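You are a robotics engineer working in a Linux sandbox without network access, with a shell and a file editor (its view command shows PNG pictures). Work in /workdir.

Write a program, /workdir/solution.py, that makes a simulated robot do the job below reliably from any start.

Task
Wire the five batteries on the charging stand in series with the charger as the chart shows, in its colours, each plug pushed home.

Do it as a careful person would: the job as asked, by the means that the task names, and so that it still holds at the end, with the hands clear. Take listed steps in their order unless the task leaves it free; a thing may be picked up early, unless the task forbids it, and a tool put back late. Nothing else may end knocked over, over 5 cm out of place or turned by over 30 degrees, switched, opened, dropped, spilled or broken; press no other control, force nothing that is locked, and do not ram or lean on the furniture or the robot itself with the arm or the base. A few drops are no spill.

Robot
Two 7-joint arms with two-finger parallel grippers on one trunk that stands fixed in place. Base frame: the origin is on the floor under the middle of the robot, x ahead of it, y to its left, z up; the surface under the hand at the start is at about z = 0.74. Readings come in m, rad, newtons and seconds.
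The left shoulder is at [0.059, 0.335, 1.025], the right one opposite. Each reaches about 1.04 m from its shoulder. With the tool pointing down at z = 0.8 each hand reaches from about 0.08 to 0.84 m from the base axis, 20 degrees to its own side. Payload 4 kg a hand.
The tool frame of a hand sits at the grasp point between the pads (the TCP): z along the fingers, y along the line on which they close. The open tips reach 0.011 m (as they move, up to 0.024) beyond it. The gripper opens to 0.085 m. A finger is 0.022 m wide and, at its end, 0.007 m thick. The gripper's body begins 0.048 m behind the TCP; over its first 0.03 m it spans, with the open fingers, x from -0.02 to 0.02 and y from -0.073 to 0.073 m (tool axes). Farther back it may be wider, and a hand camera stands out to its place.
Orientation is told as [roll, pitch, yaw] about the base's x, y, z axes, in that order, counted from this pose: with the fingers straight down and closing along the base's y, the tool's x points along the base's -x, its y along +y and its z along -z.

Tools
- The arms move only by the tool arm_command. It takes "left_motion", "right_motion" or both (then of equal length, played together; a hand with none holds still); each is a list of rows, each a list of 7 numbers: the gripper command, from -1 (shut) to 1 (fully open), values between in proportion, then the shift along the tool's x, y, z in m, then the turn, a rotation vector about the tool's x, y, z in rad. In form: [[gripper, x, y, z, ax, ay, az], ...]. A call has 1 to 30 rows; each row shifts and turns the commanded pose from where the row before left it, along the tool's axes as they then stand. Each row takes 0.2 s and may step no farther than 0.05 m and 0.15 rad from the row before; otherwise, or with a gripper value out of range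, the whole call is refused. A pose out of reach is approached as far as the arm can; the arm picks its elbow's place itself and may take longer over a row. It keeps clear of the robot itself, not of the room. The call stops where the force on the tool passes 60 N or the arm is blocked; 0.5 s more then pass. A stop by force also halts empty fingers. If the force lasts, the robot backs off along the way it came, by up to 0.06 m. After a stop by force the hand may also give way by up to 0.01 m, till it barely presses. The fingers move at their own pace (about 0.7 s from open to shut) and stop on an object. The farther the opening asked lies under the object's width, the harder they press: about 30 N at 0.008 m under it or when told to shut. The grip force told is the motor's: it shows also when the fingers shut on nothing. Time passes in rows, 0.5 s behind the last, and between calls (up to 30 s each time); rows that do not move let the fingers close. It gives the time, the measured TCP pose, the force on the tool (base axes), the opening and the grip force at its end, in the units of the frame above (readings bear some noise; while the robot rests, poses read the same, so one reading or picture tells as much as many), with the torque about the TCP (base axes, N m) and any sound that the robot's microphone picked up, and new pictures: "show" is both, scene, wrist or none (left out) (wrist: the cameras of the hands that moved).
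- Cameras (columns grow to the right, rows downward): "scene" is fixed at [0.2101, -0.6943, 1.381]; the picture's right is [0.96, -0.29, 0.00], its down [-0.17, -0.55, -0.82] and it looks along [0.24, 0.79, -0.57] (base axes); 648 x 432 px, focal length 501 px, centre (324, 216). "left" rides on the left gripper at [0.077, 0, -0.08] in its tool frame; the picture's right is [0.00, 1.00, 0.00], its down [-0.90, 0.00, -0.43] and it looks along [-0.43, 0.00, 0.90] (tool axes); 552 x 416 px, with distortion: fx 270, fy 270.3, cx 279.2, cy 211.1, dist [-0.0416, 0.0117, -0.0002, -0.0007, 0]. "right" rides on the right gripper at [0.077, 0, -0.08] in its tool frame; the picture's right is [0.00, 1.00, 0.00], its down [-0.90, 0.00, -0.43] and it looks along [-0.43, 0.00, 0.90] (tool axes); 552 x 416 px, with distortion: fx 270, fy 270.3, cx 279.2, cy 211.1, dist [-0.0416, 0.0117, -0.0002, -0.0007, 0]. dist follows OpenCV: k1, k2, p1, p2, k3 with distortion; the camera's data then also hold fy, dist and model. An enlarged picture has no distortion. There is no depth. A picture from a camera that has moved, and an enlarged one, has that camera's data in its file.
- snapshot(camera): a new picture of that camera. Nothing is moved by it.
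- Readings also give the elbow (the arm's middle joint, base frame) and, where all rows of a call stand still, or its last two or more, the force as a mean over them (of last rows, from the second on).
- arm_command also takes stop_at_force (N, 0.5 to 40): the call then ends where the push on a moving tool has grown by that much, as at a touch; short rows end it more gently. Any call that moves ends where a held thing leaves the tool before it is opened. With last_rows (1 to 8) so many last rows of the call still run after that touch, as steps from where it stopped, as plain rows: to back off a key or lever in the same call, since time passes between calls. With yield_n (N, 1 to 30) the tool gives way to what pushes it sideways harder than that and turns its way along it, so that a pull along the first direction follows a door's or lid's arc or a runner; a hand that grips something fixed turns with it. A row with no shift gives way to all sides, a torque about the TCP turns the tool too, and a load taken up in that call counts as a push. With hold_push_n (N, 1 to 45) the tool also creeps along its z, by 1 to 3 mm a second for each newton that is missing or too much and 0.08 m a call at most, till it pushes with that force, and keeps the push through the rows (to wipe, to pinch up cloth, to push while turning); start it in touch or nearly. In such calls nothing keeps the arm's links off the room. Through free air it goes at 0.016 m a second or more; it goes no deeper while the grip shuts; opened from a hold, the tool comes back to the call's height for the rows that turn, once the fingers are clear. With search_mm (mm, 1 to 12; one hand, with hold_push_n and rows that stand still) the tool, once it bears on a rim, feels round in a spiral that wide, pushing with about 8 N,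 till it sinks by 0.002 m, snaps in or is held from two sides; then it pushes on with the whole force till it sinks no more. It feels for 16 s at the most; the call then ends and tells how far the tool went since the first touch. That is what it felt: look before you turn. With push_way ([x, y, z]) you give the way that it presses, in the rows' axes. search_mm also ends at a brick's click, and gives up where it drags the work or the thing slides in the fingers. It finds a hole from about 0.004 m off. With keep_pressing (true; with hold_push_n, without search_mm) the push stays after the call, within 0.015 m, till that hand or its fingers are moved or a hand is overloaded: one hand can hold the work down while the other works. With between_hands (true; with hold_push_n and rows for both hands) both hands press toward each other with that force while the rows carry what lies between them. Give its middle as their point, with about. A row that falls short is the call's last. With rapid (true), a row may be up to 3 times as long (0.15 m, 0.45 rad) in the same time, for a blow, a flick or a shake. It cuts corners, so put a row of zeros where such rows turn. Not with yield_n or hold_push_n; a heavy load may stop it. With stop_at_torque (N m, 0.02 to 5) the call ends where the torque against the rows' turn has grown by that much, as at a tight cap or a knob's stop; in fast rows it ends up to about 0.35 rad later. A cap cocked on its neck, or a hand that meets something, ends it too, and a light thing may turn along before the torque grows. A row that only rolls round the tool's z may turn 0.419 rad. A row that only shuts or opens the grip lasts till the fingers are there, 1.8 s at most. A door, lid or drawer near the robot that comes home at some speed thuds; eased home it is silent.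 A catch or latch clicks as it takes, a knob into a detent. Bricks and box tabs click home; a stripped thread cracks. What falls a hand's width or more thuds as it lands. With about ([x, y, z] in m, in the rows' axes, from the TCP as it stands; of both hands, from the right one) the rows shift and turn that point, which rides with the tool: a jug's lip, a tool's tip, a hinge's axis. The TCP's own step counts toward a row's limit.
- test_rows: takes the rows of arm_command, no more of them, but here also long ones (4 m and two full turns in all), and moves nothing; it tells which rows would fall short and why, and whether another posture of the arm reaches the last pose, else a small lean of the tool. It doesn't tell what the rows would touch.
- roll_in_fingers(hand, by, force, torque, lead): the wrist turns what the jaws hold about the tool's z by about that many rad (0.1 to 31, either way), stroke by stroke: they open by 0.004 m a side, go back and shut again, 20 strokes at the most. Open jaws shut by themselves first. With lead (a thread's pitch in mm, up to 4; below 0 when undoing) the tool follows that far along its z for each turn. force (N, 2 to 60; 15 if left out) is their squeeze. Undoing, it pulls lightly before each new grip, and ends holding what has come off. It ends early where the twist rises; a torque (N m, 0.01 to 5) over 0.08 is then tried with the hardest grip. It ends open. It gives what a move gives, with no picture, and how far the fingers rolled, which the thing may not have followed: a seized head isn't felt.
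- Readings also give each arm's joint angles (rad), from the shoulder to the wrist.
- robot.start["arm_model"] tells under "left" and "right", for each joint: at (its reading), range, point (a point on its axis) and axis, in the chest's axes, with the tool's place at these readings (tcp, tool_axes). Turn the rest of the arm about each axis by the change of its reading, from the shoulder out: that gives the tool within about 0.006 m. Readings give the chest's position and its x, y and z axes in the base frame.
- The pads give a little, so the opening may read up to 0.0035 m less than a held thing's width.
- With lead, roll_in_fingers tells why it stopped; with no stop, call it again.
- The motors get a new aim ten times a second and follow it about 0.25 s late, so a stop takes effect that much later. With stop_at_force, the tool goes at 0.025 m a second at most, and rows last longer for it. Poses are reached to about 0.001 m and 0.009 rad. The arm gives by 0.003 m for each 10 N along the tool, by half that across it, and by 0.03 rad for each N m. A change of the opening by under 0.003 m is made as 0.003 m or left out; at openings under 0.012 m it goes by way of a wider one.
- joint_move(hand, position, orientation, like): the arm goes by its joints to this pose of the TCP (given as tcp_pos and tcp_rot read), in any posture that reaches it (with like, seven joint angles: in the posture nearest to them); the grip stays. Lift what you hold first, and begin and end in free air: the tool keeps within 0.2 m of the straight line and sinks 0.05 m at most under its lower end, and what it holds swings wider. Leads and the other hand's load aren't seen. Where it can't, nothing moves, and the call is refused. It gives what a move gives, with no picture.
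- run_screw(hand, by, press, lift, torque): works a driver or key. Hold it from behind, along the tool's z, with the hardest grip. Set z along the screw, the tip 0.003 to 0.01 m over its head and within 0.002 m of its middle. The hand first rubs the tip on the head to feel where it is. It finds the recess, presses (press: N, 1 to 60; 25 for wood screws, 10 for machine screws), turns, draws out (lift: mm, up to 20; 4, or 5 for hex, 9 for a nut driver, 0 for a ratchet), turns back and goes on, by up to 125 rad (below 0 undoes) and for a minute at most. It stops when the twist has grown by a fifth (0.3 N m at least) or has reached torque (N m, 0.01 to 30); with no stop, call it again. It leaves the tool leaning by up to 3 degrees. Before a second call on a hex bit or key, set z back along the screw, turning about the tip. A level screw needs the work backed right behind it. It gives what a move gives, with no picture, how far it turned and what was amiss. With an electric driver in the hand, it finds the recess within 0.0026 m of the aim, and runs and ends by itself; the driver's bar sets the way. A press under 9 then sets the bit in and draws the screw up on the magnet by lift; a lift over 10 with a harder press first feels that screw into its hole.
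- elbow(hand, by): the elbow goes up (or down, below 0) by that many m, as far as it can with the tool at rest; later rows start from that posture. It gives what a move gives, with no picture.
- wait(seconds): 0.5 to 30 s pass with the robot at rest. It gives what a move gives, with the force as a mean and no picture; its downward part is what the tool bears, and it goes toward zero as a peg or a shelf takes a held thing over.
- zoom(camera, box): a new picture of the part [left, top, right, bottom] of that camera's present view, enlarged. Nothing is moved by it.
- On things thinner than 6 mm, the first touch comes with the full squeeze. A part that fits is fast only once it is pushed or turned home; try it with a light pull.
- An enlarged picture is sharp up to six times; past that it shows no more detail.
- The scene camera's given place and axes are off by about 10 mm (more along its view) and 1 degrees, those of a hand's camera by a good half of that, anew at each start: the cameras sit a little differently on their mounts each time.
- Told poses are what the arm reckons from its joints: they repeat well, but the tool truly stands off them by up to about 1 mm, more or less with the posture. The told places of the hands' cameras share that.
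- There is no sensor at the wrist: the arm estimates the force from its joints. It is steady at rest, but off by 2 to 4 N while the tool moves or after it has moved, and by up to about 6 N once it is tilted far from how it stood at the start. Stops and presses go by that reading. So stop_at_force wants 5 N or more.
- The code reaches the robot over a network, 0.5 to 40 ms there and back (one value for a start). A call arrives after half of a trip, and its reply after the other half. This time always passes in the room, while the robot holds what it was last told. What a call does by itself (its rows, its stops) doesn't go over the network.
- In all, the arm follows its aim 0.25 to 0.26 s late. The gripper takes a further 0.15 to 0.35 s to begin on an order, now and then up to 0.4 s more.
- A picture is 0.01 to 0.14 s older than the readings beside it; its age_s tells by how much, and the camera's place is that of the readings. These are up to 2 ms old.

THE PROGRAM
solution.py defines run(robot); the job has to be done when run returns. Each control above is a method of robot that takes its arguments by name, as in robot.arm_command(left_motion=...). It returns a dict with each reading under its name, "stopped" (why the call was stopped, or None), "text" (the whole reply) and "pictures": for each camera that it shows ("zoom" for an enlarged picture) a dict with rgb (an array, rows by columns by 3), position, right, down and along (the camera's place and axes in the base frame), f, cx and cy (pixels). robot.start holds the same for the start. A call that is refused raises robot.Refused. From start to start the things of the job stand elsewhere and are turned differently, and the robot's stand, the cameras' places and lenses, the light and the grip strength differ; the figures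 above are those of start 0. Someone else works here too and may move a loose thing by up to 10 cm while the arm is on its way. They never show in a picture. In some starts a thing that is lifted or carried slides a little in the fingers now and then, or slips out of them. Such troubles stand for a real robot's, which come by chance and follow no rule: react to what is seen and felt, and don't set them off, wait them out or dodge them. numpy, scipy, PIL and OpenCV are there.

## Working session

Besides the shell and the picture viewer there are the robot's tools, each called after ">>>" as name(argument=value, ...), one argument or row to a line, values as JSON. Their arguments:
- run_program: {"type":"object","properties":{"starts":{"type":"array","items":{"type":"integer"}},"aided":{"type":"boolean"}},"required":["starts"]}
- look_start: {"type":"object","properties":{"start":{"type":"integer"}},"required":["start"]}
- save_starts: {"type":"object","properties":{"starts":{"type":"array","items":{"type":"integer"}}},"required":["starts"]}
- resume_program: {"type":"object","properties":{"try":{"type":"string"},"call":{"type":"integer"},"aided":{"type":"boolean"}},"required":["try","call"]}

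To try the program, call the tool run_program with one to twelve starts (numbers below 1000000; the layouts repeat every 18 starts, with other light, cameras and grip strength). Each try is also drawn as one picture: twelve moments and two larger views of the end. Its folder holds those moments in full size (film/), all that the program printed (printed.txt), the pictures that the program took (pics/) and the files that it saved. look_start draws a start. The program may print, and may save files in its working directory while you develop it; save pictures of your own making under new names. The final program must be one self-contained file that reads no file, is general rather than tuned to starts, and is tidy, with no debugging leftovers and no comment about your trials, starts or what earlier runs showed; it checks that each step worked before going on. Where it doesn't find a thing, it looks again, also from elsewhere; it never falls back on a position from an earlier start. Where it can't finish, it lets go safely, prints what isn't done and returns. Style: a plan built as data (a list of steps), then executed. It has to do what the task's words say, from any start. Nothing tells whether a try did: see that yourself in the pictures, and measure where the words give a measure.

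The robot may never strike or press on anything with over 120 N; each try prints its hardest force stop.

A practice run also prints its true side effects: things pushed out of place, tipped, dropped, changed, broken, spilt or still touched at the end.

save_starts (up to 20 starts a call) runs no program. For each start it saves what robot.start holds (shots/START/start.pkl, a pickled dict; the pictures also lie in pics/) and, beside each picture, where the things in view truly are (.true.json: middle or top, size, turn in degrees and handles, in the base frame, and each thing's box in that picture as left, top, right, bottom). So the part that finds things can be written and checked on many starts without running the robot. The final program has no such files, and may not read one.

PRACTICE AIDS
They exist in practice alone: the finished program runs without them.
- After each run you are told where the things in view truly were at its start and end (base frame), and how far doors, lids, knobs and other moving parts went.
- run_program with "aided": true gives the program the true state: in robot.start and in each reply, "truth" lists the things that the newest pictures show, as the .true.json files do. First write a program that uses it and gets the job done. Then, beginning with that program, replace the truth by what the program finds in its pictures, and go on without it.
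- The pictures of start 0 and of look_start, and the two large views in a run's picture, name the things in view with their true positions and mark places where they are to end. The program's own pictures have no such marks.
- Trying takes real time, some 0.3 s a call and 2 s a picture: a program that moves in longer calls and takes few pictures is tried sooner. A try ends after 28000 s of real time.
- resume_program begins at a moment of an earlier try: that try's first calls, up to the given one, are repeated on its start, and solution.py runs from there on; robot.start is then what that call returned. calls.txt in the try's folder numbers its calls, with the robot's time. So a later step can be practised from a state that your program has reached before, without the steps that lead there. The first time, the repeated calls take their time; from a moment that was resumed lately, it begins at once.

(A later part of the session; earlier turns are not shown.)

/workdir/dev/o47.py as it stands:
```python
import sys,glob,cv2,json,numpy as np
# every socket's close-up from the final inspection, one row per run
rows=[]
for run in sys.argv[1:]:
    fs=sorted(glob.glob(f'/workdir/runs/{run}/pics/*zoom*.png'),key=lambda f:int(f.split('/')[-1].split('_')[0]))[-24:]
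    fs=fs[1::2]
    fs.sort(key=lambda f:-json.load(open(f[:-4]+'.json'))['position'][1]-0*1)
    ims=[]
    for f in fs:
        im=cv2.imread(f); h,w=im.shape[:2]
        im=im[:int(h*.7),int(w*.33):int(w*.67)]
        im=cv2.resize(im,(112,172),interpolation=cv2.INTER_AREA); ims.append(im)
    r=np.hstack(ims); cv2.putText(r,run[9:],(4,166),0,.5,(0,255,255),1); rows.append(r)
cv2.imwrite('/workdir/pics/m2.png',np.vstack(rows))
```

>>> run_program(
  starts=[37009,37029,37049,37068,37087,37106,37125,37144,37164,37185,37204,37223],
)

```text
start 37009: the program ran to its end; ended at 910 s after 532 calls; force stops 0; side effects: none; picture: runs/034_start37009/film.png
truly, at the start (base frame, m): red lead middle [0.421, 0.141, 0.743]; red plug middle [0.516, 0.113, 0.747], turned -118.0 degrees; red plug middle [0.497, 0.076, 0.747], turned -118.0 degrees; blue lead middle [0.397, 0.264, 0.743]; blue plug middle [0.497, 0.26, 0.747], turned -104.0 degrees; blue plug middle [0.486, 0.22, 0.747], turned -104.0 degrees; blue lead middle [0.414, 0.052, 0.743]; blue plug middle [0.508, 0.019, 0.747], turned -122.0 degrees; blue plug middle [0.486, -0.017, 0.747], turned -122.0 degrees; blue lead middle [0.41, -0.072, 0.743]; blue plug middle [0.504, -0.107, 0.747], turned -123.0 degrees; blue plug middle [0.481, -0.142, 0.747], turned -123.0 degrees; blue lead middle [0.442, -0.358, 0.743]; blue plug middle [0.515, -0.29, 0.747], turned -59.0 degrees; blue plug middle [0.536, -0.326, 0.747], turned -59.0 degrees; black lead middle [0.344, -0.216, 0.743]
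truly, at the end (base frame, m): red lead middle [0.485, 0.178, 0.787]; red plug middle [0.58, 0.22, 0.802], turned -90.0 degrees; red plug middle [0.58, 0.134, 0.802], turned -90.0 degrees; blue lead middle [0.484, 0.07, 0.787]; blue plug middle [0.58, 0.098, 0.802], turned -90.0 degrees; blue plug middle [0.58, 0.046, 0.802], turned -90.0 degrees; blue lead middle [0.485, -0.036, 0.786]; blue plug middle [0.58, 0.01, 0.802], turned -90.0 degrees; blue plug middle [0.58, -0.078, 0.802], turned -90.0 degrees; blue lead middle [0.485, -0.207, 0.786]; blue plug middle [0.58, -0.166, 0.802], turned -90.0 degrees; blue plug middle [0.58, -0.254, 0.802], turned -90.0 degrees; blue lead middle [0.485, -0.085, 0.788]; blue plug middle [0.58, -0.042, 0.802], turned -90.0 degrees; blue plug middle [0.58, -0.13, 0.802], turned -90.0 degrees; black lead middle [0.487, -0.278, 0.787]
All twelve plugs are home, wired as the chart shows.

start 37029: the program ran to its end; ended at 650 s after 427 calls; force stops 0; side effects: none; picture: runs/034_start37029/film.png
truly, at the start (base frame, m): red lead middle [0.416, 0.242, 0.743]; red plug middle [0.515, 0.247, 0.747], turned -99.0 degrees; red plug middle [0.508, 0.205, 0.747], turned -99.0 degrees; blue lead middle [0.328, 0.262, 0.744]; blue plug middle [0.427, 0.286, 0.747], turned -86.0 degrees; blue plug middle [0.423, 0.247, 0.747], turned -85.0 degrees; blue lead middle [0.408, 0.057, 0.743]; blue plug middle [0.501, 0.092, 0.747], turned -82.0 degrees; blue plug middle [0.507, 0.05, 0.747], turned -82.0 degrees; blue lead middle [0.433, -0.03, 0.743]; blue plug middle [0.531, -0.009, 0.747], turned -90.0 degrees; blue plug middle [0.531, -0.051, 0.747], turned -90.0 degrees; blue lead middle [0.417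, -0.233, 0.743]; blue plug middle [0.504, -0.184, 0.747], turned -73.0 degrees; blue plug middle [0.516, -0.224, 0.747], turned -73.0 degrees; black lead middle [0.356, -0.118, 0.743]
truly, at the end (base frame, m): red lead middle [0.485, 0.278, 0.787]; red plug middle [0.58, 0.32, 0.802], turned -90.0 degrees; red plug middle [0.58, 0.234, 0.802], turned -90.0 degrees; blue lead middle [0.484, 0.17, 0.787]; blue plug middle [0.58, 0.198, 0.802], turned -90.0 degrees; blue plug middle [0.58, 0.146, 0.802], turned -90.0 degrees; blue lead middle [0.486, 0.064, 0.785]; blue plug middle [0.58, 0.11, 0.802], turned -90.0 degrees; blue plug middle [0.58, 0.022, 0.802], turned -90.0 degrees; blue lead middle [0.485, 0.015, 0.788]; blue plug middle [0.58, 0.058, 0.802], turned -90.0 degrees; blue plug middle [0.58, -0.03, 0.802], turned -90.0 degrees; blue lead middle [0.485, -0.109, 0.786]; blue plug middle [0.58, -0.066, 0.802], turned -90.0 degrees; blue plug middle [0.58, -0.154, 0.802], turned -90.0 degrees; black lead middle [0.487, -0.177, 0.788]
All twelve plugs are home, wired as the chart shows.

start 37049: the program ran to its end; ended at 710 s after 461 calls; force stops 0; side effects: none; picture: runs/034_start37049/film.png
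truly, at the start (base frame, m): red lead middle [0.467, -0.011, 0.743]; red plug middle [0.55, 0.044, 0.747], turned -69.0 degrees; red plug middle [0.566, 0.005, 0.747], turned -69.0 degrees; blue lead middle [0.402, 0.113, 0.743]; blue plug middle [0.498, 0.141, 0.747], turned -86.0 degrees; blue plug middle [0.501, 0.1, 0.747], turned -86.0 degrees; blue lead middle [0.475, -0.076, 0.743]; blue plug middle [0.569, -0.043, 0.747], turned -83.0 degrees; blue plug middle [0.574, -0.085, 0.747], turned -83.0 degrees; blue lead middle [0.467, -0.147, 0.743]; blue plug middle [0.567, -0.152, 0.747], turned -105.0 degrees; blue plug middle [0.556, -0.192, 0.747], turned -105.0 degrees; blue lead middle [0.47, -0.477, 0.743]; blue plug middle [0.543, -0.409, 0.747], turned -60.0 degrees; blue plug middle [0.564, -0.446, 0.747], turned -60.0 degrees; black lead middle [0.442, -0.252, 0.743]
truly, at the end (base frame, m): red lead middle [0.535, 0.128, 0.787]; red plug middle [0.63, 0.17, 0.802], turned -90.0 degrees; red plug middle [0.63, 0.084, 0.802], turned -90.0 degrees; blue lead middle [0.534, 0.021, 0.787]; blue plug middle [0.63, 0.048, 0.802], turned -90.0 degrees; blue plug middle [0.63, -0.004, 0.802], turned -90.0 degrees; blue lead middle [0.536, -0.086, 0.785]; blue plug middle [0.63, -0.04, 0.802], turned -90.0 degrees; blue plug middle [0.63, -0.128, 0.802], turned -90.0 degrees; blue lead middle [0.535, -0.135, 0.788]; blue plug middle [0.63, -0.092, 0.802], turned -90.0 degrees; blue plug middle [0.63, -0.18, 0.802], turned -90.0 degrees; blue lead middle [0.535, -0.259, 0.786]; blue plug middle [0.63, -0.216, 0.802], turned -90.0 degrees; blue plug middle [0.63, -0.304, 0.802], turned -90.0 degrees; black lead middle [0.537, -0.328, 0.788]
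All twelve plugs are home, wired as the chart shows.

start 37068: the program ran to its end; ended at 726 s after 468 calls; force stops 0; side effects: none; picture: runs/034_start37068/film.png
truly, at the start (base frame, m): red lead middle [0.44, 0.098, 0.743]; red plug middle [0.538, 0.126, 0.747], turned -82.0 degrees; red plug middle [0.535, 0.088, 0.747], turned -83.0 degrees; blue lead middle [0.477, 0.305, 0.743]; blue plug middle [0.577, 0.297, 0.747], turned -107.0 degrees; blue plug middle [0.565, 0.257, 0.747], turned -107.0 degrees; blue lead middle [0.406, -0.004, 0.747]; blue plug middle [0.5, 0.006, 0.747], turned 102.0 degrees; blue plug middle [0.496, -0.039, 0.748], turned 62.0 degrees; blue lead middle [0.435, -0.177, 0.745]; blue plug middle [0.514, -0.118, 0.747], turned -65.0 degrees; blue plug middle [0.531, -0.151, 0.747], turned -66.0 degrees; blue lead middle [0.47, -0.296, 0.743]; blue plug middle [0.569, -0.278, 0.747], turned -92.0 degrees; blue plug middle [0.567, -0.32, 0.747], turned -92.0 degrees; black lead middle [0.454, -0.222, 0.743]
truly, at the end (base frame, m): red lead middle [0.535, 0.178, 0.787]; red plug middle [0.63, 0.22, 0.802], turned -90.0 degrees; red plug middle [0.63, 0.134, 0.802], turned -90.0 degrees; blue lead middle [0.534, 0.071, 0.787]; blue plug middle [0.63, 0.098, 0.802], turned -90.0 degrees; blue plug middle [0.63, 0.046, 0.802], turned -90.0 degrees; blue lead middle [0.536, -0.035, 0.79]; blue plug middle [0.63, -0.078, 0.802], turned 90.0 degrees; blue plug middle [0.63, 0.01, 0.802], turned 90.0 degrees; blue lead middle [0.534, -0.085, 0.79]; blue plug middle [0.63, -0.042, 0.802], turned -90.0 degrees; blue plug middle [0.63, -0.13, 0.802], turned -90.0 degrees; blue lead middle [0.535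, -0.21, 0.786]; blue plug middle [0.63, -0.166, 0.802], turned -90.0 degrees; blue plug middle [0.63, -0.254, 0.802], turned -90.0 degrees; black lead middle [0.537, -0.278, 0.787]
All twelve plugs are home, wired as the chart shows.

start 37087: the program ran to its end; ended at 678 s after 448 calls; force stops 0; side effects: none; picture: runs/034_start37087/film.png
truly, at the start (base frame, m): red lead middle [0.375, 0.183, 0.743]; red plug middle [0.474, 0.193, 0.747], turned -96.0 degrees; red plug middle [0.47, 0.151, 0.747], turned -96.0 degrees; blue lead middle [0.374, 0.317, 0.743]; blue plug middle [0.473, 0.326, 0.747], turned -97.0 degrees; blue plug middle [0.468, 0.284, 0.747], turned -97.0 degrees; blue lead middle [0.336, 0.077, 0.743]; blue plug middle [0.436, 0.073, 0.747], turned -105.0 degrees; blue plug middle [0.425, 0.032, 0.747], turned -105.0 degrees; blue lead middle [0.312, -0.064, 0.743]; blue plug middle [0.403, -0.024, 0.747], turned -79.0 degrees; blue plug middle [0.411, -0.065, 0.747], turned -79.0 degrees; blue lead middle [0.303, -0.289, 0.743]; blue plug middle [0.402, -0.281, 0.747], turned -98.0 degrees; blue plug middle [0.397, -0.323, 0.747], turned -98.0 degrees; black lead middle [0.347, -0.212, 0.743]
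truly, at the end (base frame, m): red lead middle [0.435, 0.228, 0.787]; red plug middle [0.53, 0.27, 0.802], turned -90.0 degrees; red plug middle [0.53, 0.184, 0.802], turned -91.0 degrees; blue lead middle [0.434, 0.121, 0.787]; blue plug middle [0.53, 0.148, 0.802], turned -90.0 degrees; blue plug middle [0.53, 0.096, 0.802], turned -90.0 degrees; blue lead middle [0.435, 0.015, 0.786]; blue plug middle [0.53, 0.06, 0.802], turned -90.0 degrees; blue plug middle [0.53, -0.028, 0.802], turned -90.0 degrees; blue lead middle [0.435, -0.035, 0.788]; blue plug middle [0.53, 0.008, 0.802], turned -90.0 degrees; blue plug middle [0.53, -0.08, 0.802], turned -91.0 degrees; blue lead middle [0.435, -0.159, 0.786]; blue plug middle [0.53, -0.116, 0.802], turned -90.0 degrees; blue plug middle [0.53, -0.204, 0.802], turned -90.0 degrees; black lead middle [0.437, -0.228, 0.787]
All twelve plugs are home, wired as the chart shows.

start 37106: the program ran to its end; ended at 661 s after 436 calls; force stops 0; side effects: none; picture: runs/034_start37106/film.png
truly, at the start (base frame, m): red lead middle [0.503, 0.197, 0.743]; red plug middle [0.602, 0.197, 0.747], turned -102.0 degrees; red plug middle [0.593, 0.156, 0.747], turned -102.0 degrees; blue lead middle [0.537, 0.345, 0.743]; blue plug middle [0.636, 0.33, 0.747], turned -111.0 degrees; blue plug middle [0.621, 0.291, 0.747], turned -111.0 degrees; blue lead middle [0.527, 0.094, 0.743]; blue plug middle [0.619, 0.054, 0.747], turned -126.0 degrees; blue plug middle [0.594, 0.02, 0.747], turned -126.0 degrees; blue lead middle [0.517, -0.127, 0.743]; blue plug middle [0.602, -0.073, 0.747], turned -70.0 degrees; blue plug middle [0.616, -0.113, 0.747], turned -70.0 degrees; blue lead middle [0.54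, -0.369, 0.743]; blue plug middle [0.635, -0.335, 0.747], turned -83.0 degrees; blue plug middle [0.64, -0.377, 0.747], turned -83.0 degrees; black lead middle [0.538, -0.187, 0.743]
truly, at the end (base frame, m): red lead middle [0.585, 0.228, 0.787]; red plug middle [0.68, 0.27, 0.802], turned -90.0 degrees; red plug middle [0.68, 0.184, 0.802], turned -90.0 degrees; blue lead middle [0.584, 0.12, 0.787]; blue plug middle [0.68, 0.148, 0.802], turned -90.0 degrees; blue plug middle [0.68, 0.096, 0.802], turned -90.0 degrees; blue lead middle [0.585, 0.014, 0.786]; blue plug middle [0.68, 0.06, 0.802], turned -90.0 degrees; blue plug middle [0.68, -0.028, 0.802], turned -90.0 degrees; blue lead middle [0.585, -0.035, 0.787]; blue plug middle [0.68, 0.008, 0.802], turned -90.0 degrees; blue plug middle [0.68, -0.08, 0.802], turned -90.0 degrees; blue lead middle [0.585, -0.159, 0.786]; blue plug middle [0.68, -0.116, 0.802], turned -90.0 degrees; blue plug middle [0.68, -0.204, 0.802], turned -90.0 degrees; black lead middle [0.587, -0.228, 0.787]
All twelve plugs are home, wired as the chart shows.

start 37125: the program ran to its end; ended at 757 s after 478 calls; force stops 0; side effects: none; picture: runs/034_start37125/film.png
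truly, at the start (base frame, m): red lead middle [0.301, 0.12, 0.743]; red plug middle [0.391, 0.162, 0.747], turned -77.0 degrees; red plug middle [0.401, 0.121, 0.747], turned -77.0 degrees; blue lead middle [0.327, 0.315, 0.743]; blue plug middle [0.427, 0.309, 0.747], turned -106.0 degrees; blue plug middle [0.415, 0.268, 0.747], turned -106.0 degrees; blue lead middle [0.312, -0.003, 0.743]; blue plug middle [0.401, 0.042, 0.747], turned -75.0 degrees; blue plug middle [0.411, 0.001, 0.747], turned -75.0 degrees; blue lead middle [0.385, -0.076, 0.743]; blue plug middle [0.485, -0.074, 0.747], turned -101.0 degrees; blue plug middle [0.477, -0.115, 0.747], turned -101.0 degrees; blue lead middle [0.342, -0.283, 0.743]; blue plug middle [0.441, -0.269, 0.747], turned -95.0 degrees; blue plug middle [0.438, -0.311, 0.747], turned -95.0 degrees; black lead middle [0.334, -0.173, 0.743]
truly, at the end (base frame, m): red lead middle [0.435, 0.228, 0.786]; red plug middle [0.53, 0.27, 0.802], turned -90.0 degrees; red plug middle [0.53, 0.184, 0.802], turned -90.0 degrees; blue lead middle [0.434, 0.121, 0.787]; blue plug middle [0.53, 0.148, 0.802], turned -90.0 degrees; blue plug middle [0.53, 0.096, 0.802], turned -90.0 degrees; blue lead middle [0.436, 0.014, 0.786]; blue plug middle [0.53, 0.06, 0.802], turned -90.0 degrees; blue plug middle [0.53, -0.028, 0.802], turned -90.0 degrees; blue lead middle [0.435, -0.035, 0.788]; blue plug middle [0.53, 0.008, 0.802], turned -90.0 degrees; blue plug middle [0.53, -0.08, 0.802], turned -90.0 degrees; blue lead middle [0.435, -0.16, 0.785]; blue plug middle [0.53, -0.116, 0.802], turned -90.0 degrees; blue plug middle [0.53, -0.204, 0.802], turned -89.0 degrees; black lead middle [0.454, -0.224, 0.793]
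All twelve plugs are home, wired as the chart shows.

start 37144: the program ran to its end; ended at 708 s after 444 calls; force stops 0; side effects: none; picture: runs/034_start37144/film.png
truly, at the start (base frame, m): red lead middle [0.491, 0.087, 0.743]; red plug middle [0.59, 0.098, 0.747], turned -96.0 degrees; red plug middle [0.586, 0.056, 0.747], turned -96.0 degrees; blue lead middle [0.426, 0.206, 0.743]; blue plug middle [0.52, 0.239, 0.747], turned -83.0 degrees; blue plug middle [0.526, 0.198, 0.747], turned -83.0 degrees; blue lead middle [0.438, -0.037, 0.743]; blue plug middle [0.536, -0.017, 0.747], turned -91.0 degrees; blue plug middle [0.535, -0.059, 0.747], turned -91.0 degrees; blue lead middle [0.482, -0.145, 0.743]; blue plug middle [0.573, -0.118, 0.747], turned -76.0 degrees; blue plug middle [0.583, -0.159, 0.747], turned -76.0 degrees; blue lead middle [0.444, -0.268, 0.743]; blue plug middle [0.542, -0.288, 0.747], turned -114.0 degrees; blue plug middle [0.525, -0.326, 0.747], turned -114.0 degrees; black lead middle [0.38, -0.179, 0.743]
truly, at the end (base frame, m): red lead middle [0.549, 0.174, 0.782]; red plug middle [0.63, 0.22, 0.802], turned -90.0 degrees; red plug middle [0.63, 0.134, 0.802], turned -90.0 degrees; blue lead middle [0.534, 0.07, 0.787]; blue plug middle [0.63, 0.098, 0.802], turned -90.0 degrees; blue plug middle [0.63, 0.046, 0.802], turned -90.0 degrees; blue lead middle [0.535, -0.033, 0.787]; blue plug middle [0.63, 0.01, 0.802], turned -90.0 degrees; blue plug middle [0.63, -0.078, 0.802], turned -90.0 degrees; blue lead middle [0.536, -0.075, 0.79]; blue plug middle [0.63, -0.042, 0.802], turned -90.0 degrees; blue plug middle [0.63, -0.13, 0.802], turned -90.0 degrees; blue lead middle [0.535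, -0.211, 0.785]; blue plug middle [0.63, -0.166, 0.802], turned -90.0 degrees; blue plug middle [0.63, -0.254, 0.802], turned -90.0 degrees; black lead middle [0.552, -0.273, 0.794]
All twelve plugs are home, wired as the chart shows.

start 37164: the program ran to its end; ended at 841 s after 525 calls; force stops 0; side effects: none; picture: runs/034_start37164/film.png
truly, at the start (base frame, m): red lead middle [0.377, 0.04, 0.743]; red plug middle [0.476, 0.043, 0.747], turned -100.0 degrees; red plug middle [0.469, 0.002, 0.747], turned -100.0 degrees; blue lead middle [0.372, 0.144, 0.743]; blue plug middle [0.436, 0.221, 0.747], turned -52.0 degrees; blue plug middle [0.462, 0.188, 0.747], turned -52.0 degrees; blue lead middle [0.357, -0.111, 0.743]; blue plug middle [0.441, -0.058, 0.747], turned -70.0 degrees; blue plug middle [0.456, -0.097, 0.747], turned -70.0 degrees; blue lead middle [0.333, -0.171, 0.747]; blue plug middle [0.416, -0.126, 0.748], turned 127.0 degrees; blue plug middle [0.43, -0.169, 0.747], turned 86.0 degrees; blue lead middle [0.257, -0.354, 0.743]; blue plug middle [0.354, -0.33, 0.747], turned -89.0 degrees; blue plug middle [0.355, -0.372, 0.747], turned -89.0 degrees; black lead middle [0.361, -0.235, 0.743]
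truly, at the end (base frame, m): red lead middle [0.436, 0.128, 0.786]; red plug middle [0.53, 0.17, 0.802], turned -90.0 degrees; red plug middle [0.53, 0.083, 0.802], turned -89.0 degrees; blue lead middle [0.434, 0.021, 0.788]; blue plug middle [0.53, 0.048, 0.802], turned -90.0 degrees; blue plug middle [0.53, -0.004, 0.802], turned -90.0 degrees; blue lead middle [0.442, -0.091, 0.788]; blue plug middle [0.53, -0.04, 0.802], turned -90.0 degrees; blue plug middle [0.53, -0.128, 0.802], turned -90.0 degrees; blue lead middle [0.438, -0.134, 0.781]; blue plug middle [0.53, -0.18, 0.802], turned 90.0 degrees; blue plug middle [0.53, -0.092, 0.802], turned 90.0 degrees; blue lead middle [0.436, -0.261, 0.782]; blue plug middle [0.53, -0.216, 0.802], turned -90.0 degrees; blue plug middle [0.53, -0.304, 0.802], turned -90.0 degrees; black lead middle [0.45, -0.323, 0.794]
The blue plug for plus of battery 4: the hand does not get there. Looking again.
All twelve plugs are home, wired as the chart shows.

start 37185: the program ran to its end; ended at 687 s after 440 calls; force stops 0; side effects: none; picture: runs/034_start37185/film.png
truly, at the start (base frame, m): red lead middle [0.341, 0.154, 0.743]; red plug middle [0.44, 0.139, 0.747], turned -111.0 degrees; red plug middle [0.425, 0.1, 0.747], turned -111.0 degrees; blue lead middle [0.316, 0.22, 0.743]; blue plug middle [0.416, 0.23, 0.747], turned -96.0 degrees; blue plug middle [0.411, 0.188, 0.747], turned -96.0 degrees; blue lead middle [0.313, -0.017, 0.743]; blue plug middle [0.413, -0.009, 0.747], turned -98.0 degrees; blue plug middle [0.407, -0.051, 0.747], turned -98.0 degrees; blue lead middle [0.38, -0.138, 0.745]; blue plug middle [0.474, -0.106, 0.747], turned -87.0 degrees; blue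 plug middle [0.477, -0.148, 0.747], turned -87.0 degrees; blue lead middle [0.334, -0.385, 0.743]; blue plug middle [0.414, -0.326, 0.747], turned -66.0 degrees; blue plug middle [0.431, -0.364, 0.747], turned -66.0 degrees; black lead middle [0.28, -0.138, 0.743]
truly, at the end (base frame, m): red lead middle [0.435, 0.178, 0.787]; red plug middle [0.53, 0.22, 0.802], turned -90.0 degrees; red plug middle [0.53, 0.134, 0.802], turned -90.0 degrees; blue lead middle [0.434, 0.071, 0.787]; blue plug middle [0.53, 0.098, 0.802], turned -90.0 degrees; blue plug middle [0.53, 0.046, 0.802], turned -90.0 degrees; blue lead middle [0.435, -0.035, 0.787]; blue plug middle [0.53, 0.01, 0.802], turned -90.0 degrees; blue plug middle [0.53, -0.078, 0.802], turned -90.0 degrees; blue lead middle [0.435, -0.088, 0.789]; blue plug middle [0.53, -0.042, 0.802], turned -90.0 degrees; blue plug middle [0.53, -0.13, 0.802], turned -90.0 degrees; blue lead middle [0.435, -0.209, 0.786]; blue plug middle [0.53, -0.166, 0.802], turned -90.0 degrees; blue plug middle [0.53, -0.254, 0.802], turned -90.0 degrees; black lead middle [0.438, -0.273, 0.788]
All twelve plugs are home, wired as the chart shows.

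start 37204: the program ran to its end; ended at 671 s after 432 calls; force stops 0; side effects: none; picture: runs/034_start37204/film.png
truly, at the start (base frame, m): red lead middle [0.465, 0.144, 0.743]; red plug middle [0.566, 0.141, 0.747], turned -110.0 degrees; red plug middle [0.552, 0.102, 0.747], turned -110.0 degrees; blue lead middle [0.383, 0.253, 0.743]; blue plug middle [0.474, 0.21, 0.747], turned -128.0 degrees; blue plug middle [0.448, 0.177, 0.747], turned -128.0 degrees; blue lead middle [0.453, -0.004, 0.743]; blue plug middle [0.549, 0.022, 0.747], turned -87.0 degrees; blue plug middle [0.552, -0.02, 0.747], turned -87.0 degrees; blue lead middle [0.442, -0.134, 0.743]; blue plug middle [0.533, -0.092, 0.747], turned -78.0 degrees; blue plug middle [0.542, -0.133, 0.747], turned -78.0 degrees; blue lead middle [0.451, -0.355, 0.743]; blue plug middle [0.535, -0.301, 0.747], turned -70.0 degrees; blue plug middle [0.549, -0.34, 0.747], turned -70.0 degrees; black lead middle [0.409, -0.225, 0.743]
truly, at the end (base frame, m): red lead middle [0.536, 0.171, 0.785]; red plug middle [0.63, 0.134, 0.802], turned -90.0 degrees; blue lead middle [0.534, 0.07, 0.788]; blue plug middle [0.63, 0.098, 0.802], turned -90.0 degrees; blue plug middle [0.63, 0.046, 0.802], turned -90.0 degrees; blue lead middle [0.535, -0.035, 0.785]; blue plug middle [0.63, 0.01, 0.802], turned -90.0 degrees; blue plug middle [0.63, -0.078, 0.802], turned -90.0 degrees; blue lead middle [0.535, -0.085, 0.788]; blue plug middle [0.63, -0.042, 0.802], turned -90.0 degrees; blue plug middle [0.63, -0.131, 0.802], turned -89.0 degrees; blue lead middle [0.535, -0.21, 0.786]; blue plug middle [0.63, -0.166, 0.802], turned -90.0 degrees; blue plug middle [0.63, -0.254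, 0.802], turned -90.0 degrees; black lead middle [0.537, -0.277, 0.788]; black plug middle [0.63, -0.218, 0.802], turned -90.0 degrees
All twelve plugs are home, wired as the chart shows.

start 37223: the program ran to its end; ended at 697 s after 459 calls; force stops 0; side effects: none; picture: runs/034_start37223/film.png
truly, at the start (base frame, m): red lead middle [0.344, 0.103, 0.743]; red plug middle [0.441, 0.125, 0.747], turned -89.0 degrees; red plug middle [0.442, 0.083, 0.747], turned -89.0 degrees; blue lead middle [0.343, 0.207, 0.743]; blue plug middle [0.431, 0.254, 0.747], turned -74.0 degrees; blue plug middle [0.443, 0.214, 0.747], turned -74.0 degrees; blue lead middle [0.367, 0.008, 0.743]; blue plug middle [0.465, 0.026, 0.747], turned -92.0 degrees; blue plug middle [0.464, -0.016, 0.747], turned -92.0 degrees; blue lead middle [0.379, -0.133, 0.743]; blue plug middle [0.479, -0.124, 0.747], turned -97.0 degrees; blue plug middle [0.473, -0.166, 0.747], turned -97.0 degrees; blue lead middle [0.34, -0.368, 0.743]; blue plug middle [0.438, -0.35, 0.747], turned -92.0 degrees; blue plug middle [0.437, -0.392, 0.747], turned -92.0 degrees; black lead middle [0.379, -0.262, 0.743]
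truly, at the end (base frame, m): red lead middle [0.435, 0.178, 0.787]; red plug middle [0.53, 0.22, 0.802], turned -90.0 degrees; red plug middle [0.53, 0.134, 0.802], turned -90.0 degrees; blue lead middle [0.434, 0.07, 0.788]; blue plug middle [0.53, 0.098, 0.802], turned -89.0 degrees; blue plug middle [0.53, 0.046, 0.802], turned -90.0 degrees; blue lead middle [0.435, -0.035, 0.786]; blue plug middle [0.53, 0.01, 0.802], turned -90.0 degrees; blue plug middle [0.53, -0.078, 0.802], turned -90.0 degrees; blue lead middle [0.435, -0.085, 0.788]; blue plug middle [0.53, -0.042, 0.802], turned -90.0 degrees; blue plug middle [0.53, -0.13, 0.802], turned -90.0 degrees; blue lead middle [0.437, -0.209, 0.781]; blue plug middle [0.53, -0.166, 0.802], turned -90.0 degrees; blue plug middle [0.53, -0.254, 0.802], turned -90.0 degrees; black lead middle [0.453, -0.275, 0.796]
All twelve plugs are home, wired as the chart shows.
```

>>> run_program(
  starts=[37224,37244,37264,37289,37309,37328],
)

```text
start 37224: the program ran to its end; ended at 751 s after 468 calls; force stops 0; side effects: none; picture: runs/035_start37224/film.png
truly, at the start (base frame, m): red lead middle [0.326, 0.207, 0.743]; red plug middle [0.42, 0.239, 0.747], turned -81.0 degrees; red plug middle [0.424, 0.21, 0.747], turned -77.0 degrees; blue lead middle [0.262, 0.2, 0.745]; blue plug middle [0.344, 0.258, 0.747], turned -66.0 degrees; blue plug middle [0.362, 0.211, 0.747], turned -73.0 degrees; blue lead middle [0.392, 0.082, 0.743]; blue plug middle [0.491, 0.098, 0.747], turned -93.0 degrees; blue plug middle [0.488, 0.056, 0.747], turned -93.0 degrees; blue lead middle [0.319, -0.042, 0.743]; blue plug middle [0.408, 0.003, 0.747], turned -74.0 degrees; blue plug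 middle [0.419, -0.038, 0.747], turned -78.0 degrees; blue lead middle [0.318, -0.215, 0.743]; blue plug middle [0.418, -0.22, 0.747], turned -105.0 degrees; blue plug middle [0.407, -0.26, 0.747], turned -105.0 degrees; black lead middle [0.29, -0.159, 0.746]
truly, at the end (base frame, m): red lead middle [0.435, 0.278, 0.787]; red plug middle [0.53, 0.32, 0.802], turned -90.0 degrees; red plug middle [0.53, 0.234, 0.802], turned -90.0 degrees; blue lead middle [0.434, 0.17, 0.788]; blue plug middle [0.53, 0.198, 0.802], turned -90.0 degrees; blue plug middle [0.53, 0.146, 0.802], turned -90.0 degrees; blue lead middle [0.436, 0.064, 0.786]; blue plug middle [0.53, 0.11, 0.802], turned -90.0 degrees; blue plug middle [0.53, 0.022, 0.802], turned -90.0 degrees; blue lead middle [0.435, 0.015, 0.787]; blue plug middle [0.53, 0.058, 0.802], turned -90.0 degrees; blue plug middle [0.53, -0.03, 0.802], turned -89.0 degrees; blue lead middle [0.435, -0.11, 0.787]; blue plug middle [0.53, -0.066, 0.802], turned -89.0 degrees; blue plug middle [0.53, -0.154, 0.802], turned -90.0 degrees; black lead middle [0.453, -0.172, 0.797]
All twelve plugs are home, wired as the chart shows.

start 37244: the program ran to its end; ended at 832 s after 494 calls; force stops 0; side effects: none; picture: runs/035_start37244/film.png
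truly, at the start (base frame, m): red lead middle [0.365, 0.01, 0.743]; red plug middle [0.454, 0.054, 0.747], turned -76.0 degrees; red plug middle [0.464, 0.013, 0.747], turned -76.0 degrees; blue lead middle [0.413, 0.177, 0.743]; blue plug middle [0.509, 0.149, 0.747], turned -119.0 degrees; blue plug middle [0.488, 0.112, 0.747], turned -119.0 degrees; blue lead middle [0.364, -0.08, 0.746]; blue plug middle [0.443, -0.034, 0.749], turned 130.0 degrees; blue plug middle [0.46, -0.059, 0.747], turned 96.0 degrees; blue lead middle [0.424, -0.146, 0.743]; blue plug middle [0.524, -0.149, 0.747], turned -101.0 degrees; blue plug middle [0.514, -0.188, 0.747], turned -104.0 degrees; blue lead middle [0.36, -0.404, 0.746]; blue plug middle [0.456, -0.407, 0.747], turned 95.0 degrees; blue plug middle [0.449, -0.435, 0.749], turned 61.0 degrees; black lead middle [0.417, -0.294, 0.743]
truly, at the end (base frame, m): red lead middle [0.485, 0.128, 0.786]; red plug middle [0.58, 0.17, 0.802], turned -90.0 degrees; red plug middle [0.58, 0.084, 0.802], turned -90.0 degrees; blue lead middle [0.484, 0.021, 0.788]; blue plug middle [0.58, 0.048, 0.802], turned -90.0 degrees; blue plug middle [0.58, -0.004, 0.802], turned -90.0 degrees; blue lead middle [0.529, -0.077, 0.786]; blue plug middle [0.58, -0.128, 0.802], turned 90.0 degrees; blue plug middle [0.58, -0.04, 0.802], turned 90.0 degrees; blue lead middle [0.485, -0.138, 0.786]; blue plug middle [0.58, -0.092, 0.802], turned -90.0 degrees; blue plug middle [0.58, -0.18, 0.802], turned -90.0 degrees; blue lead middle [0.495, -0.263, 0.797]; blue plug middle [0.58, -0.304, 0.802], turned -91.0 degrees; blue plug middle [0.58, -0.216, 0.802], turned 91.0 degrees; black lead middle [0.487, -0.327, 0.791]
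The blue plug for minus of battery 2: the plug is no longer where it was seen. Looking again.
All twelve plugs are home, wired as the chart shows.

start 37264: the program ran to its end; ended at 870 s after 525 calls; force stops 0; side effects: none; picture: runs/035_start37264/film.png
truly, at the start (base frame, m): red lead middle [0.292, 0.191, 0.743]; red plug middle [0.391, 0.2, 0.747], turned -97.0 degrees; red plug middle [0.386, 0.158, 0.747], turned -97.0 degrees; blue lead middle [0.377, 0.384, 0.743]; blue plug middle [0.476, 0.397, 0.747], turned -95.0 degrees; blue plug middle [0.472, 0.355, 0.747], turned -95.0 degrees; blue lead middle [0.38, 0.14, 0.744]; blue plug middle [0.464, 0.183, 0.747], turned -67.0 degrees; blue plug middle [0.48, 0.145, 0.747], turned -67.0 degrees; blue lead middle [0.386, 0.052, 0.743]; blue plug middle [0.483, 0.077, 0.747], turned -88.0 degrees; blue plug middle [0.484, 0.035, 0.747], turned -88.0 degrees; blue lead middle [0.313, -0.211, 0.745]; blue plug middle [0.413, -0.2, 0.747], turned -95.0 degrees; blue plug middle [0.408, -0.243, 0.747], turned -97.0 degrees; black lead middle [0.37, -0.178, 0.743]
truly, at the end (base frame, m): red lead middle [0.435, 0.278, 0.787]; red plug middle [0.53, 0.32, 0.802], turned -90.0 degrees; red plug middle [0.53, 0.234, 0.802], turned -90.0 degrees; blue lead middle [0.434, 0.171, 0.787]; blue plug middle [0.53, 0.198, 0.802], turned -91.0 degrees; blue plug middle [0.53, 0.146, 0.802], turned -90.0 degrees; blue lead middle [0.437, 0.075, 0.785]; blue plug middle [0.53, 0.11, 0.802], turned -91.0 degrees; blue plug middle [0.53, 0.022, 0.802], turned -90.0 degrees; blue lead middle [0.435, 0.015, 0.787]; blue plug middle [0.53, 0.058, 0.802], turned -90.0 degrees;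 blue plug middle [0.53, -0.03, 0.802], turned -90.0 degrees; blue lead middle [0.435, -0.109, 0.786]; blue plug middle [0.53, -0.066, 0.802], turned -90.0 degrees; blue plug middle [0.53, -0.154, 0.802], turned -90.0 degrees; black lead middle [0.437, -0.177, 0.787]
All twelve plugs are home, wired as the chart shows.

start 37289: the program ran to its end; ended at 612 s after 424 calls; force stops 0; side effects: none; picture: runs/035_start37289/film.png
truly, at the start (base frame, m): red lead middle [0.401, 0.199, 0.743]; red plug middle [0.5, 0.195, 0.747], turned -104.0 degrees; red plug middle [0.49, 0.154, 0.747], turned -104.0 degrees; blue lead middle [0.449, 0.365, 0.743]; blue plug middle [0.544, 0.332, 0.747], turned -121.0 degrees; blue plug middle [0.522, 0.296, 0.747], turned -121.0 degrees; blue lead middle [0.381, 0.056, 0.743]; blue plug middle [0.477, 0.081, 0.747], turned -88.0 degrees; blue plug middle [0.479, 0.039, 0.747], turned -88.0 degrees; blue lead middle [0.424, -0.051, 0.743]; blue plug middle [0.524, -0.045, 0.747], turned -99.0 degrees; blue plug middle [0.518, -0.087, 0.747], turned -99.0 degrees; blue lead middle [0.428, -0.326, 0.743]; blue plug middle [0.523, -0.294, 0.747], turned -84.0 degrees; blue plug middle [0.527, -0.336, 0.747], turned -84.0 degrees; black lead middle [0.346, -0.15, 0.743]
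truly, at the end (base frame, m): red lead middle [0.485, 0.228, 0.787]; red plug middle [0.58, 0.27, 0.802], turned -90.0 degrees; red plug middle [0.58, 0.184, 0.802], turned -90.0 degrees; blue lead middle [0.484, 0.12, 0.787]; blue plug middle [0.58, 0.148, 0.802], turned -90.0 degrees; blue plug middle [0.58, 0.096, 0.802], turned -90.0 degrees; blue lead middle [0.488, 0.015, 0.779]; blue plug middle [0.58, 0.06, 0.802], turned -90.0 degrees; blue plug middle [0.58, -0.028, 0.802], turned -90.0 degrees; blue lead middle [0.485, -0.034, 0.786]; blue plug middle [0.58, 0.008, 0.802], turned -90.0 degrees; blue plug middle [0.58, -0.08, 0.802], turned -90.0 degrees; blue lead middle [0.485, -0.159, 0.787]; blue plug middle [0.58, -0.116, 0.802], turned -90.0 degrees; blue plug middle [0.58, -0.204, 0.802], turned -90.0 degrees; black lead middle [0.487, -0.233, 0.79]
All twelve plugs are home, wired as the chart shows.

start 37309: the program ran to its end; ended at 766 s after 488 calls; force stops 0; side effects: none; picture: runs/035_start37309/film.png
truly, at the start (base frame, m): red lead middle [0.469, 0.147, 0.743]; red plug middle [0.567, 0.161, 0.747], turned -94.0 degrees; red plug middle [0.564, 0.119, 0.747], turned -94.0 degrees; blue lead middle [0.397, 0.225, 0.743]; blue plug middle [0.495, 0.243, 0.747], turned -92.0 degrees; blue plug middle [0.494, 0.201, 0.747], turned -92.0 degrees; blue lead middle [0.471, -0.012, 0.745]; blue plug middle [0.555, 0.049, 0.747], turned -65.0 degrees; blue plug middle [0.564, 0.008, 0.747], turned -63.0 degrees; blue lead middle [0.455, -0.065, 0.745]; blue plug middle [0.552, -0.049, 0.747], turned -91.0 degrees; blue plug middle [0.553, -0.079, 0.747], turned -88.0 degrees; blue lead middle [0.458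, -0.318, 0.743]; blue plug middle [0.558, -0.311, 0.747], turned -98.0 degrees; blue plug middle [0.552, -0.352, 0.747], turned -98.0 degrees; black lead middle [0.433, -0.176, 0.743]
truly, at the end (base frame, m): red lead middle [0.548, 0.224, 0.782]; red plug middle [0.63, 0.27, 0.802], turned -90.0 degrees; red plug middle [0.63, 0.184, 0.802], turned -90.0 degrees; blue lead middle [0.534, 0.121, 0.787]; blue plug middle [0.63, 0.148, 0.802], turned -90.0 degrees; blue plug middle [0.63, 0.096, 0.802], turned -90.0 degrees; blue lead middle [0.54, 0.013, 0.772]; blue plug middle [0.63, 0.06, 0.802], turned -90.0 degrees; blue plug middle [0.63, -0.028, 0.802], turned -90.0 degrees; blue lead middle [0.551, -0.033, 0.781]; blue plug middle [0.63, 0.008, 0.802], turned -91.0 degrees; blue plug middle [0.63, -0.08, 0.802], turned -90.0 degrees; blue lead middle [0.535, -0.158, 0.786]; blue plug middle [0.63, -0.116, 0.802], turned -90.0 degrees; blue plug middle [0.63, -0.204, 0.802], turned -90.0 degrees; black lead middle [0.537, -0.228, 0.787]
The blue plug for minus of battery 3: the plug did not come up freely with the fingers. Looking again.
All twelve plugs are home, wired as the chart shows.

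start 37328: the program ran to its end; ended at 710 s after 452 calls; force stops 0; side effects: none; picture: runs/035_start37328/film.png
truly, at the start (base frame, m): red lead middle [0.485, 0.185, 0.743]; red plug middle [0.574, 0.229, 0.747], turned -76.0 degrees; red plug middle [0.584, 0.189, 0.747], turned -76.0 degrees; blue lead middle [0.42, 0.352, 0.743]; blue plug middle [0.52, 0.357, 0.747], turned -99.0 degrees; blue plug middle [0.513, 0.316, 0.747], turned -99.0 degrees; blue lead middle [0.446, 0.042, 0.747]; blue plug middle [0.52, 0.113, 0.747], turned -55.0 degrees; blue plug middle [0.542, 0.066, 0.748], turned -64.0 degrees; blue lead middle [0.439, 0.033, 0.743]; blue plug middle [0.539, 0.02, 0.747], turned -109.0 degrees; blue plug middle [0.522, -0.022, 0.747], turned -111.0 degrees; blue lead middle [0.433, -0.237, 0.743]; blue plug middle [0.532, -0.221, 0.747], turned -93.0 degrees; blue plug middle [0.53, -0.263, 0.747], turned -93.0 degrees; black lead middle [0.405, -0.143, 0.743]
truly, at the end (base frame, m): red lead middle [0.535, 0.278, 0.786]; red plug middle [0.63, 0.32, 0.802], turned -90.0 degrees; red plug middle [0.63, 0.234, 0.802], turned -90.0 degrees; blue lead middle [0.534, 0.17, 0.787]; blue plug middle [0.63, 0.198, 0.802], turned -90.0 degrees; blue plug middle [0.63, 0.146, 0.802], turned -90.0 degrees; blue lead middle [0.536, 0.065, 0.785]; blue plug middle [0.63, 0.11, 0.802], turned -90.0 degrees; blue plug middle [0.63, 0.022, 0.802], turned -90.0 degrees; blue lead middle [0.572, 0.046, 0.796]; blue plug middle [0.63, 0.058, 0.802], turned -90.0 degrees; blue plug middle [0.63, -0.03, 0.802], turned -90.0 degrees; blue lead middle [0.536, -0.111, 0.784]; blue plug middle [0.63, -0.066, 0.802], turned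 -90.0 degrees; blue plug middle [0.63, -0.154, 0.802], turned -90.0 degrees; black lead middle [0.551, -0.172, 0.793]
All twelve plugs are home, wired as the chart shows.
```

```bash
cd /workdir && for d in runs/034_* runs/035_*; do echo -n "$(basename $d | cut -c10-) $(ls $d/pics | grep -c 'zoom.*png'); "; done; sed -i 's/(112,172)/(84,110)/; s/(4,166)/(4,106)/; s/h\*.7)/h*.6)/' dev/o47.py; python3 dev/o47.py $(cd runs; ls -d 034_* 035_*); python3 - <<'E'
import glob,cv2,numpy as np
fs=sorted(glob.glob('/workdir/runs/034_start37009/pics/*.png'),key=lambda f:int(f.split('/')[-1].split('_')[0]))[3:]
ims=[]
for n in (12,13,14,15,16,17,26,29,32,35,38,41,44,47,50,53):
    im=cv2.resize(cv2.imread(fs[n]),(330,248),interpolation=cv2.INTER_AREA); cv2.putText(im,fs[n].split('/')[-1][:-4],(4,16),0,.55,(0,255,255),2); ims.append(im)
cv2.imwrite('/workdir/pics/m.png',np.vstack([np.hstack(ims[i:i+4]) for i in range(0,16,4)]))
E
```

```text
37009 24; 37029 24; 37049 24; 37068 24; 37087 24; 37106 24; 37125 24; 37144 24; 37164 26; 37185 24; 37204 24; 37223 24; 37224 24; 37244 24; 37264 24; 37289 24; 37309 24; 37328 24; 
```

View /workdir/pics/m2.png

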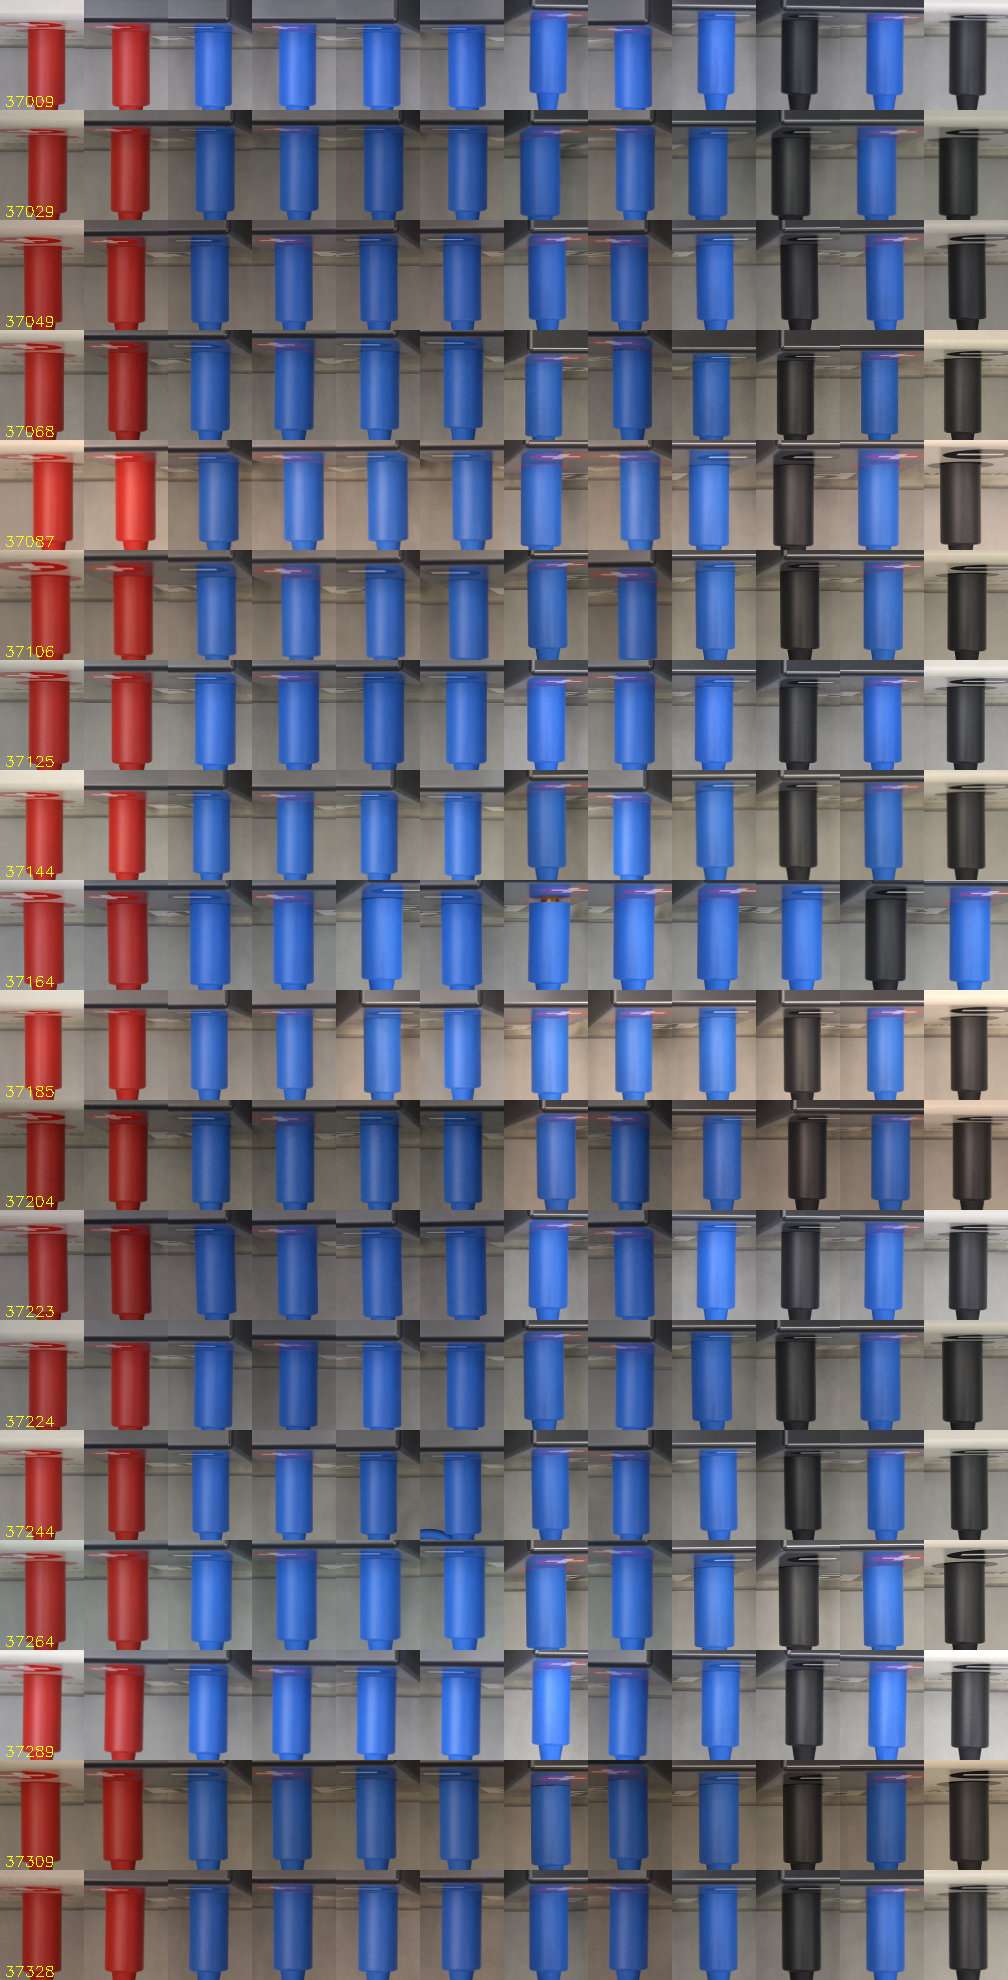

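View /workdir/pics/m.png

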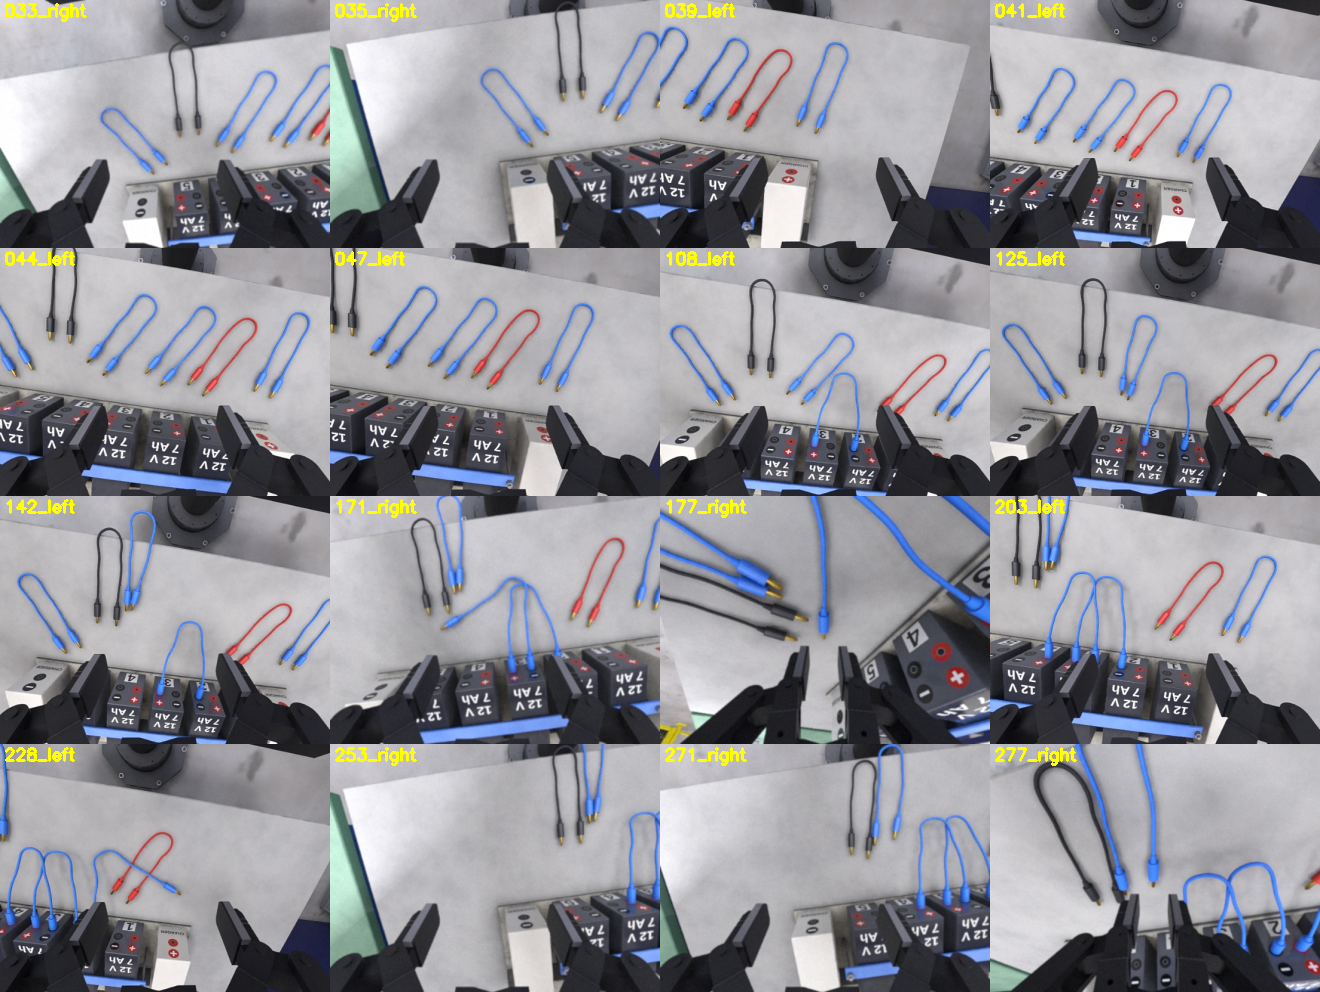

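```bash
cd /workdir && python3 - <<'E'
import glob,cv2,numpy as np
fs=sorted(glob.glob('/workdir/runs/034_start37164/pics/*zoom*.png'),key=lambda f:int(f.split('/')[-1].split('_')[0]))
ims=[]
for f in fs[1::2]:
    im=cv2.imread(f); h,w=im.shape[:2]; im=cv2.resize(im[:int(h*.6),int(w*.33):int(w*.67)],(100,150),interpolation=cv2.INTER_AREA)
    cv2.putText(im,f.split('/')[-1][:3],(3,145),0,.5,(0,255,255),1); ims.append(im)
cv2.imwrite('/workdir/pics/m.png',np.hstack(ims))
E
md5sum solution.py runs/034_start37009/solution.py runs/035_start37328/solution.py; cat runs/03[45]_*/printed.txt | sort | uniq -c
```

```text
e66562bbc355f3d09c726583ed7ec649  solution.py
e66562bbc355f3d09c726583ed7ec649  runs/034_start37009/solution.py
e66562bbc355f3d09c726583ed7ec649  runs/035_start37328/solution.py
     18 All twelve plugs are home, wired as the chart shows.
      1 The blue plug for minus of battery 2: the plug is no longer where it was seen. Looking again.
      1 The blue plug for minus of battery 3: the plug did not come up freely with the fingers. Looking again.
      1 The blue plug for plus of battery 4: the hand does not get there. Looking again.
```

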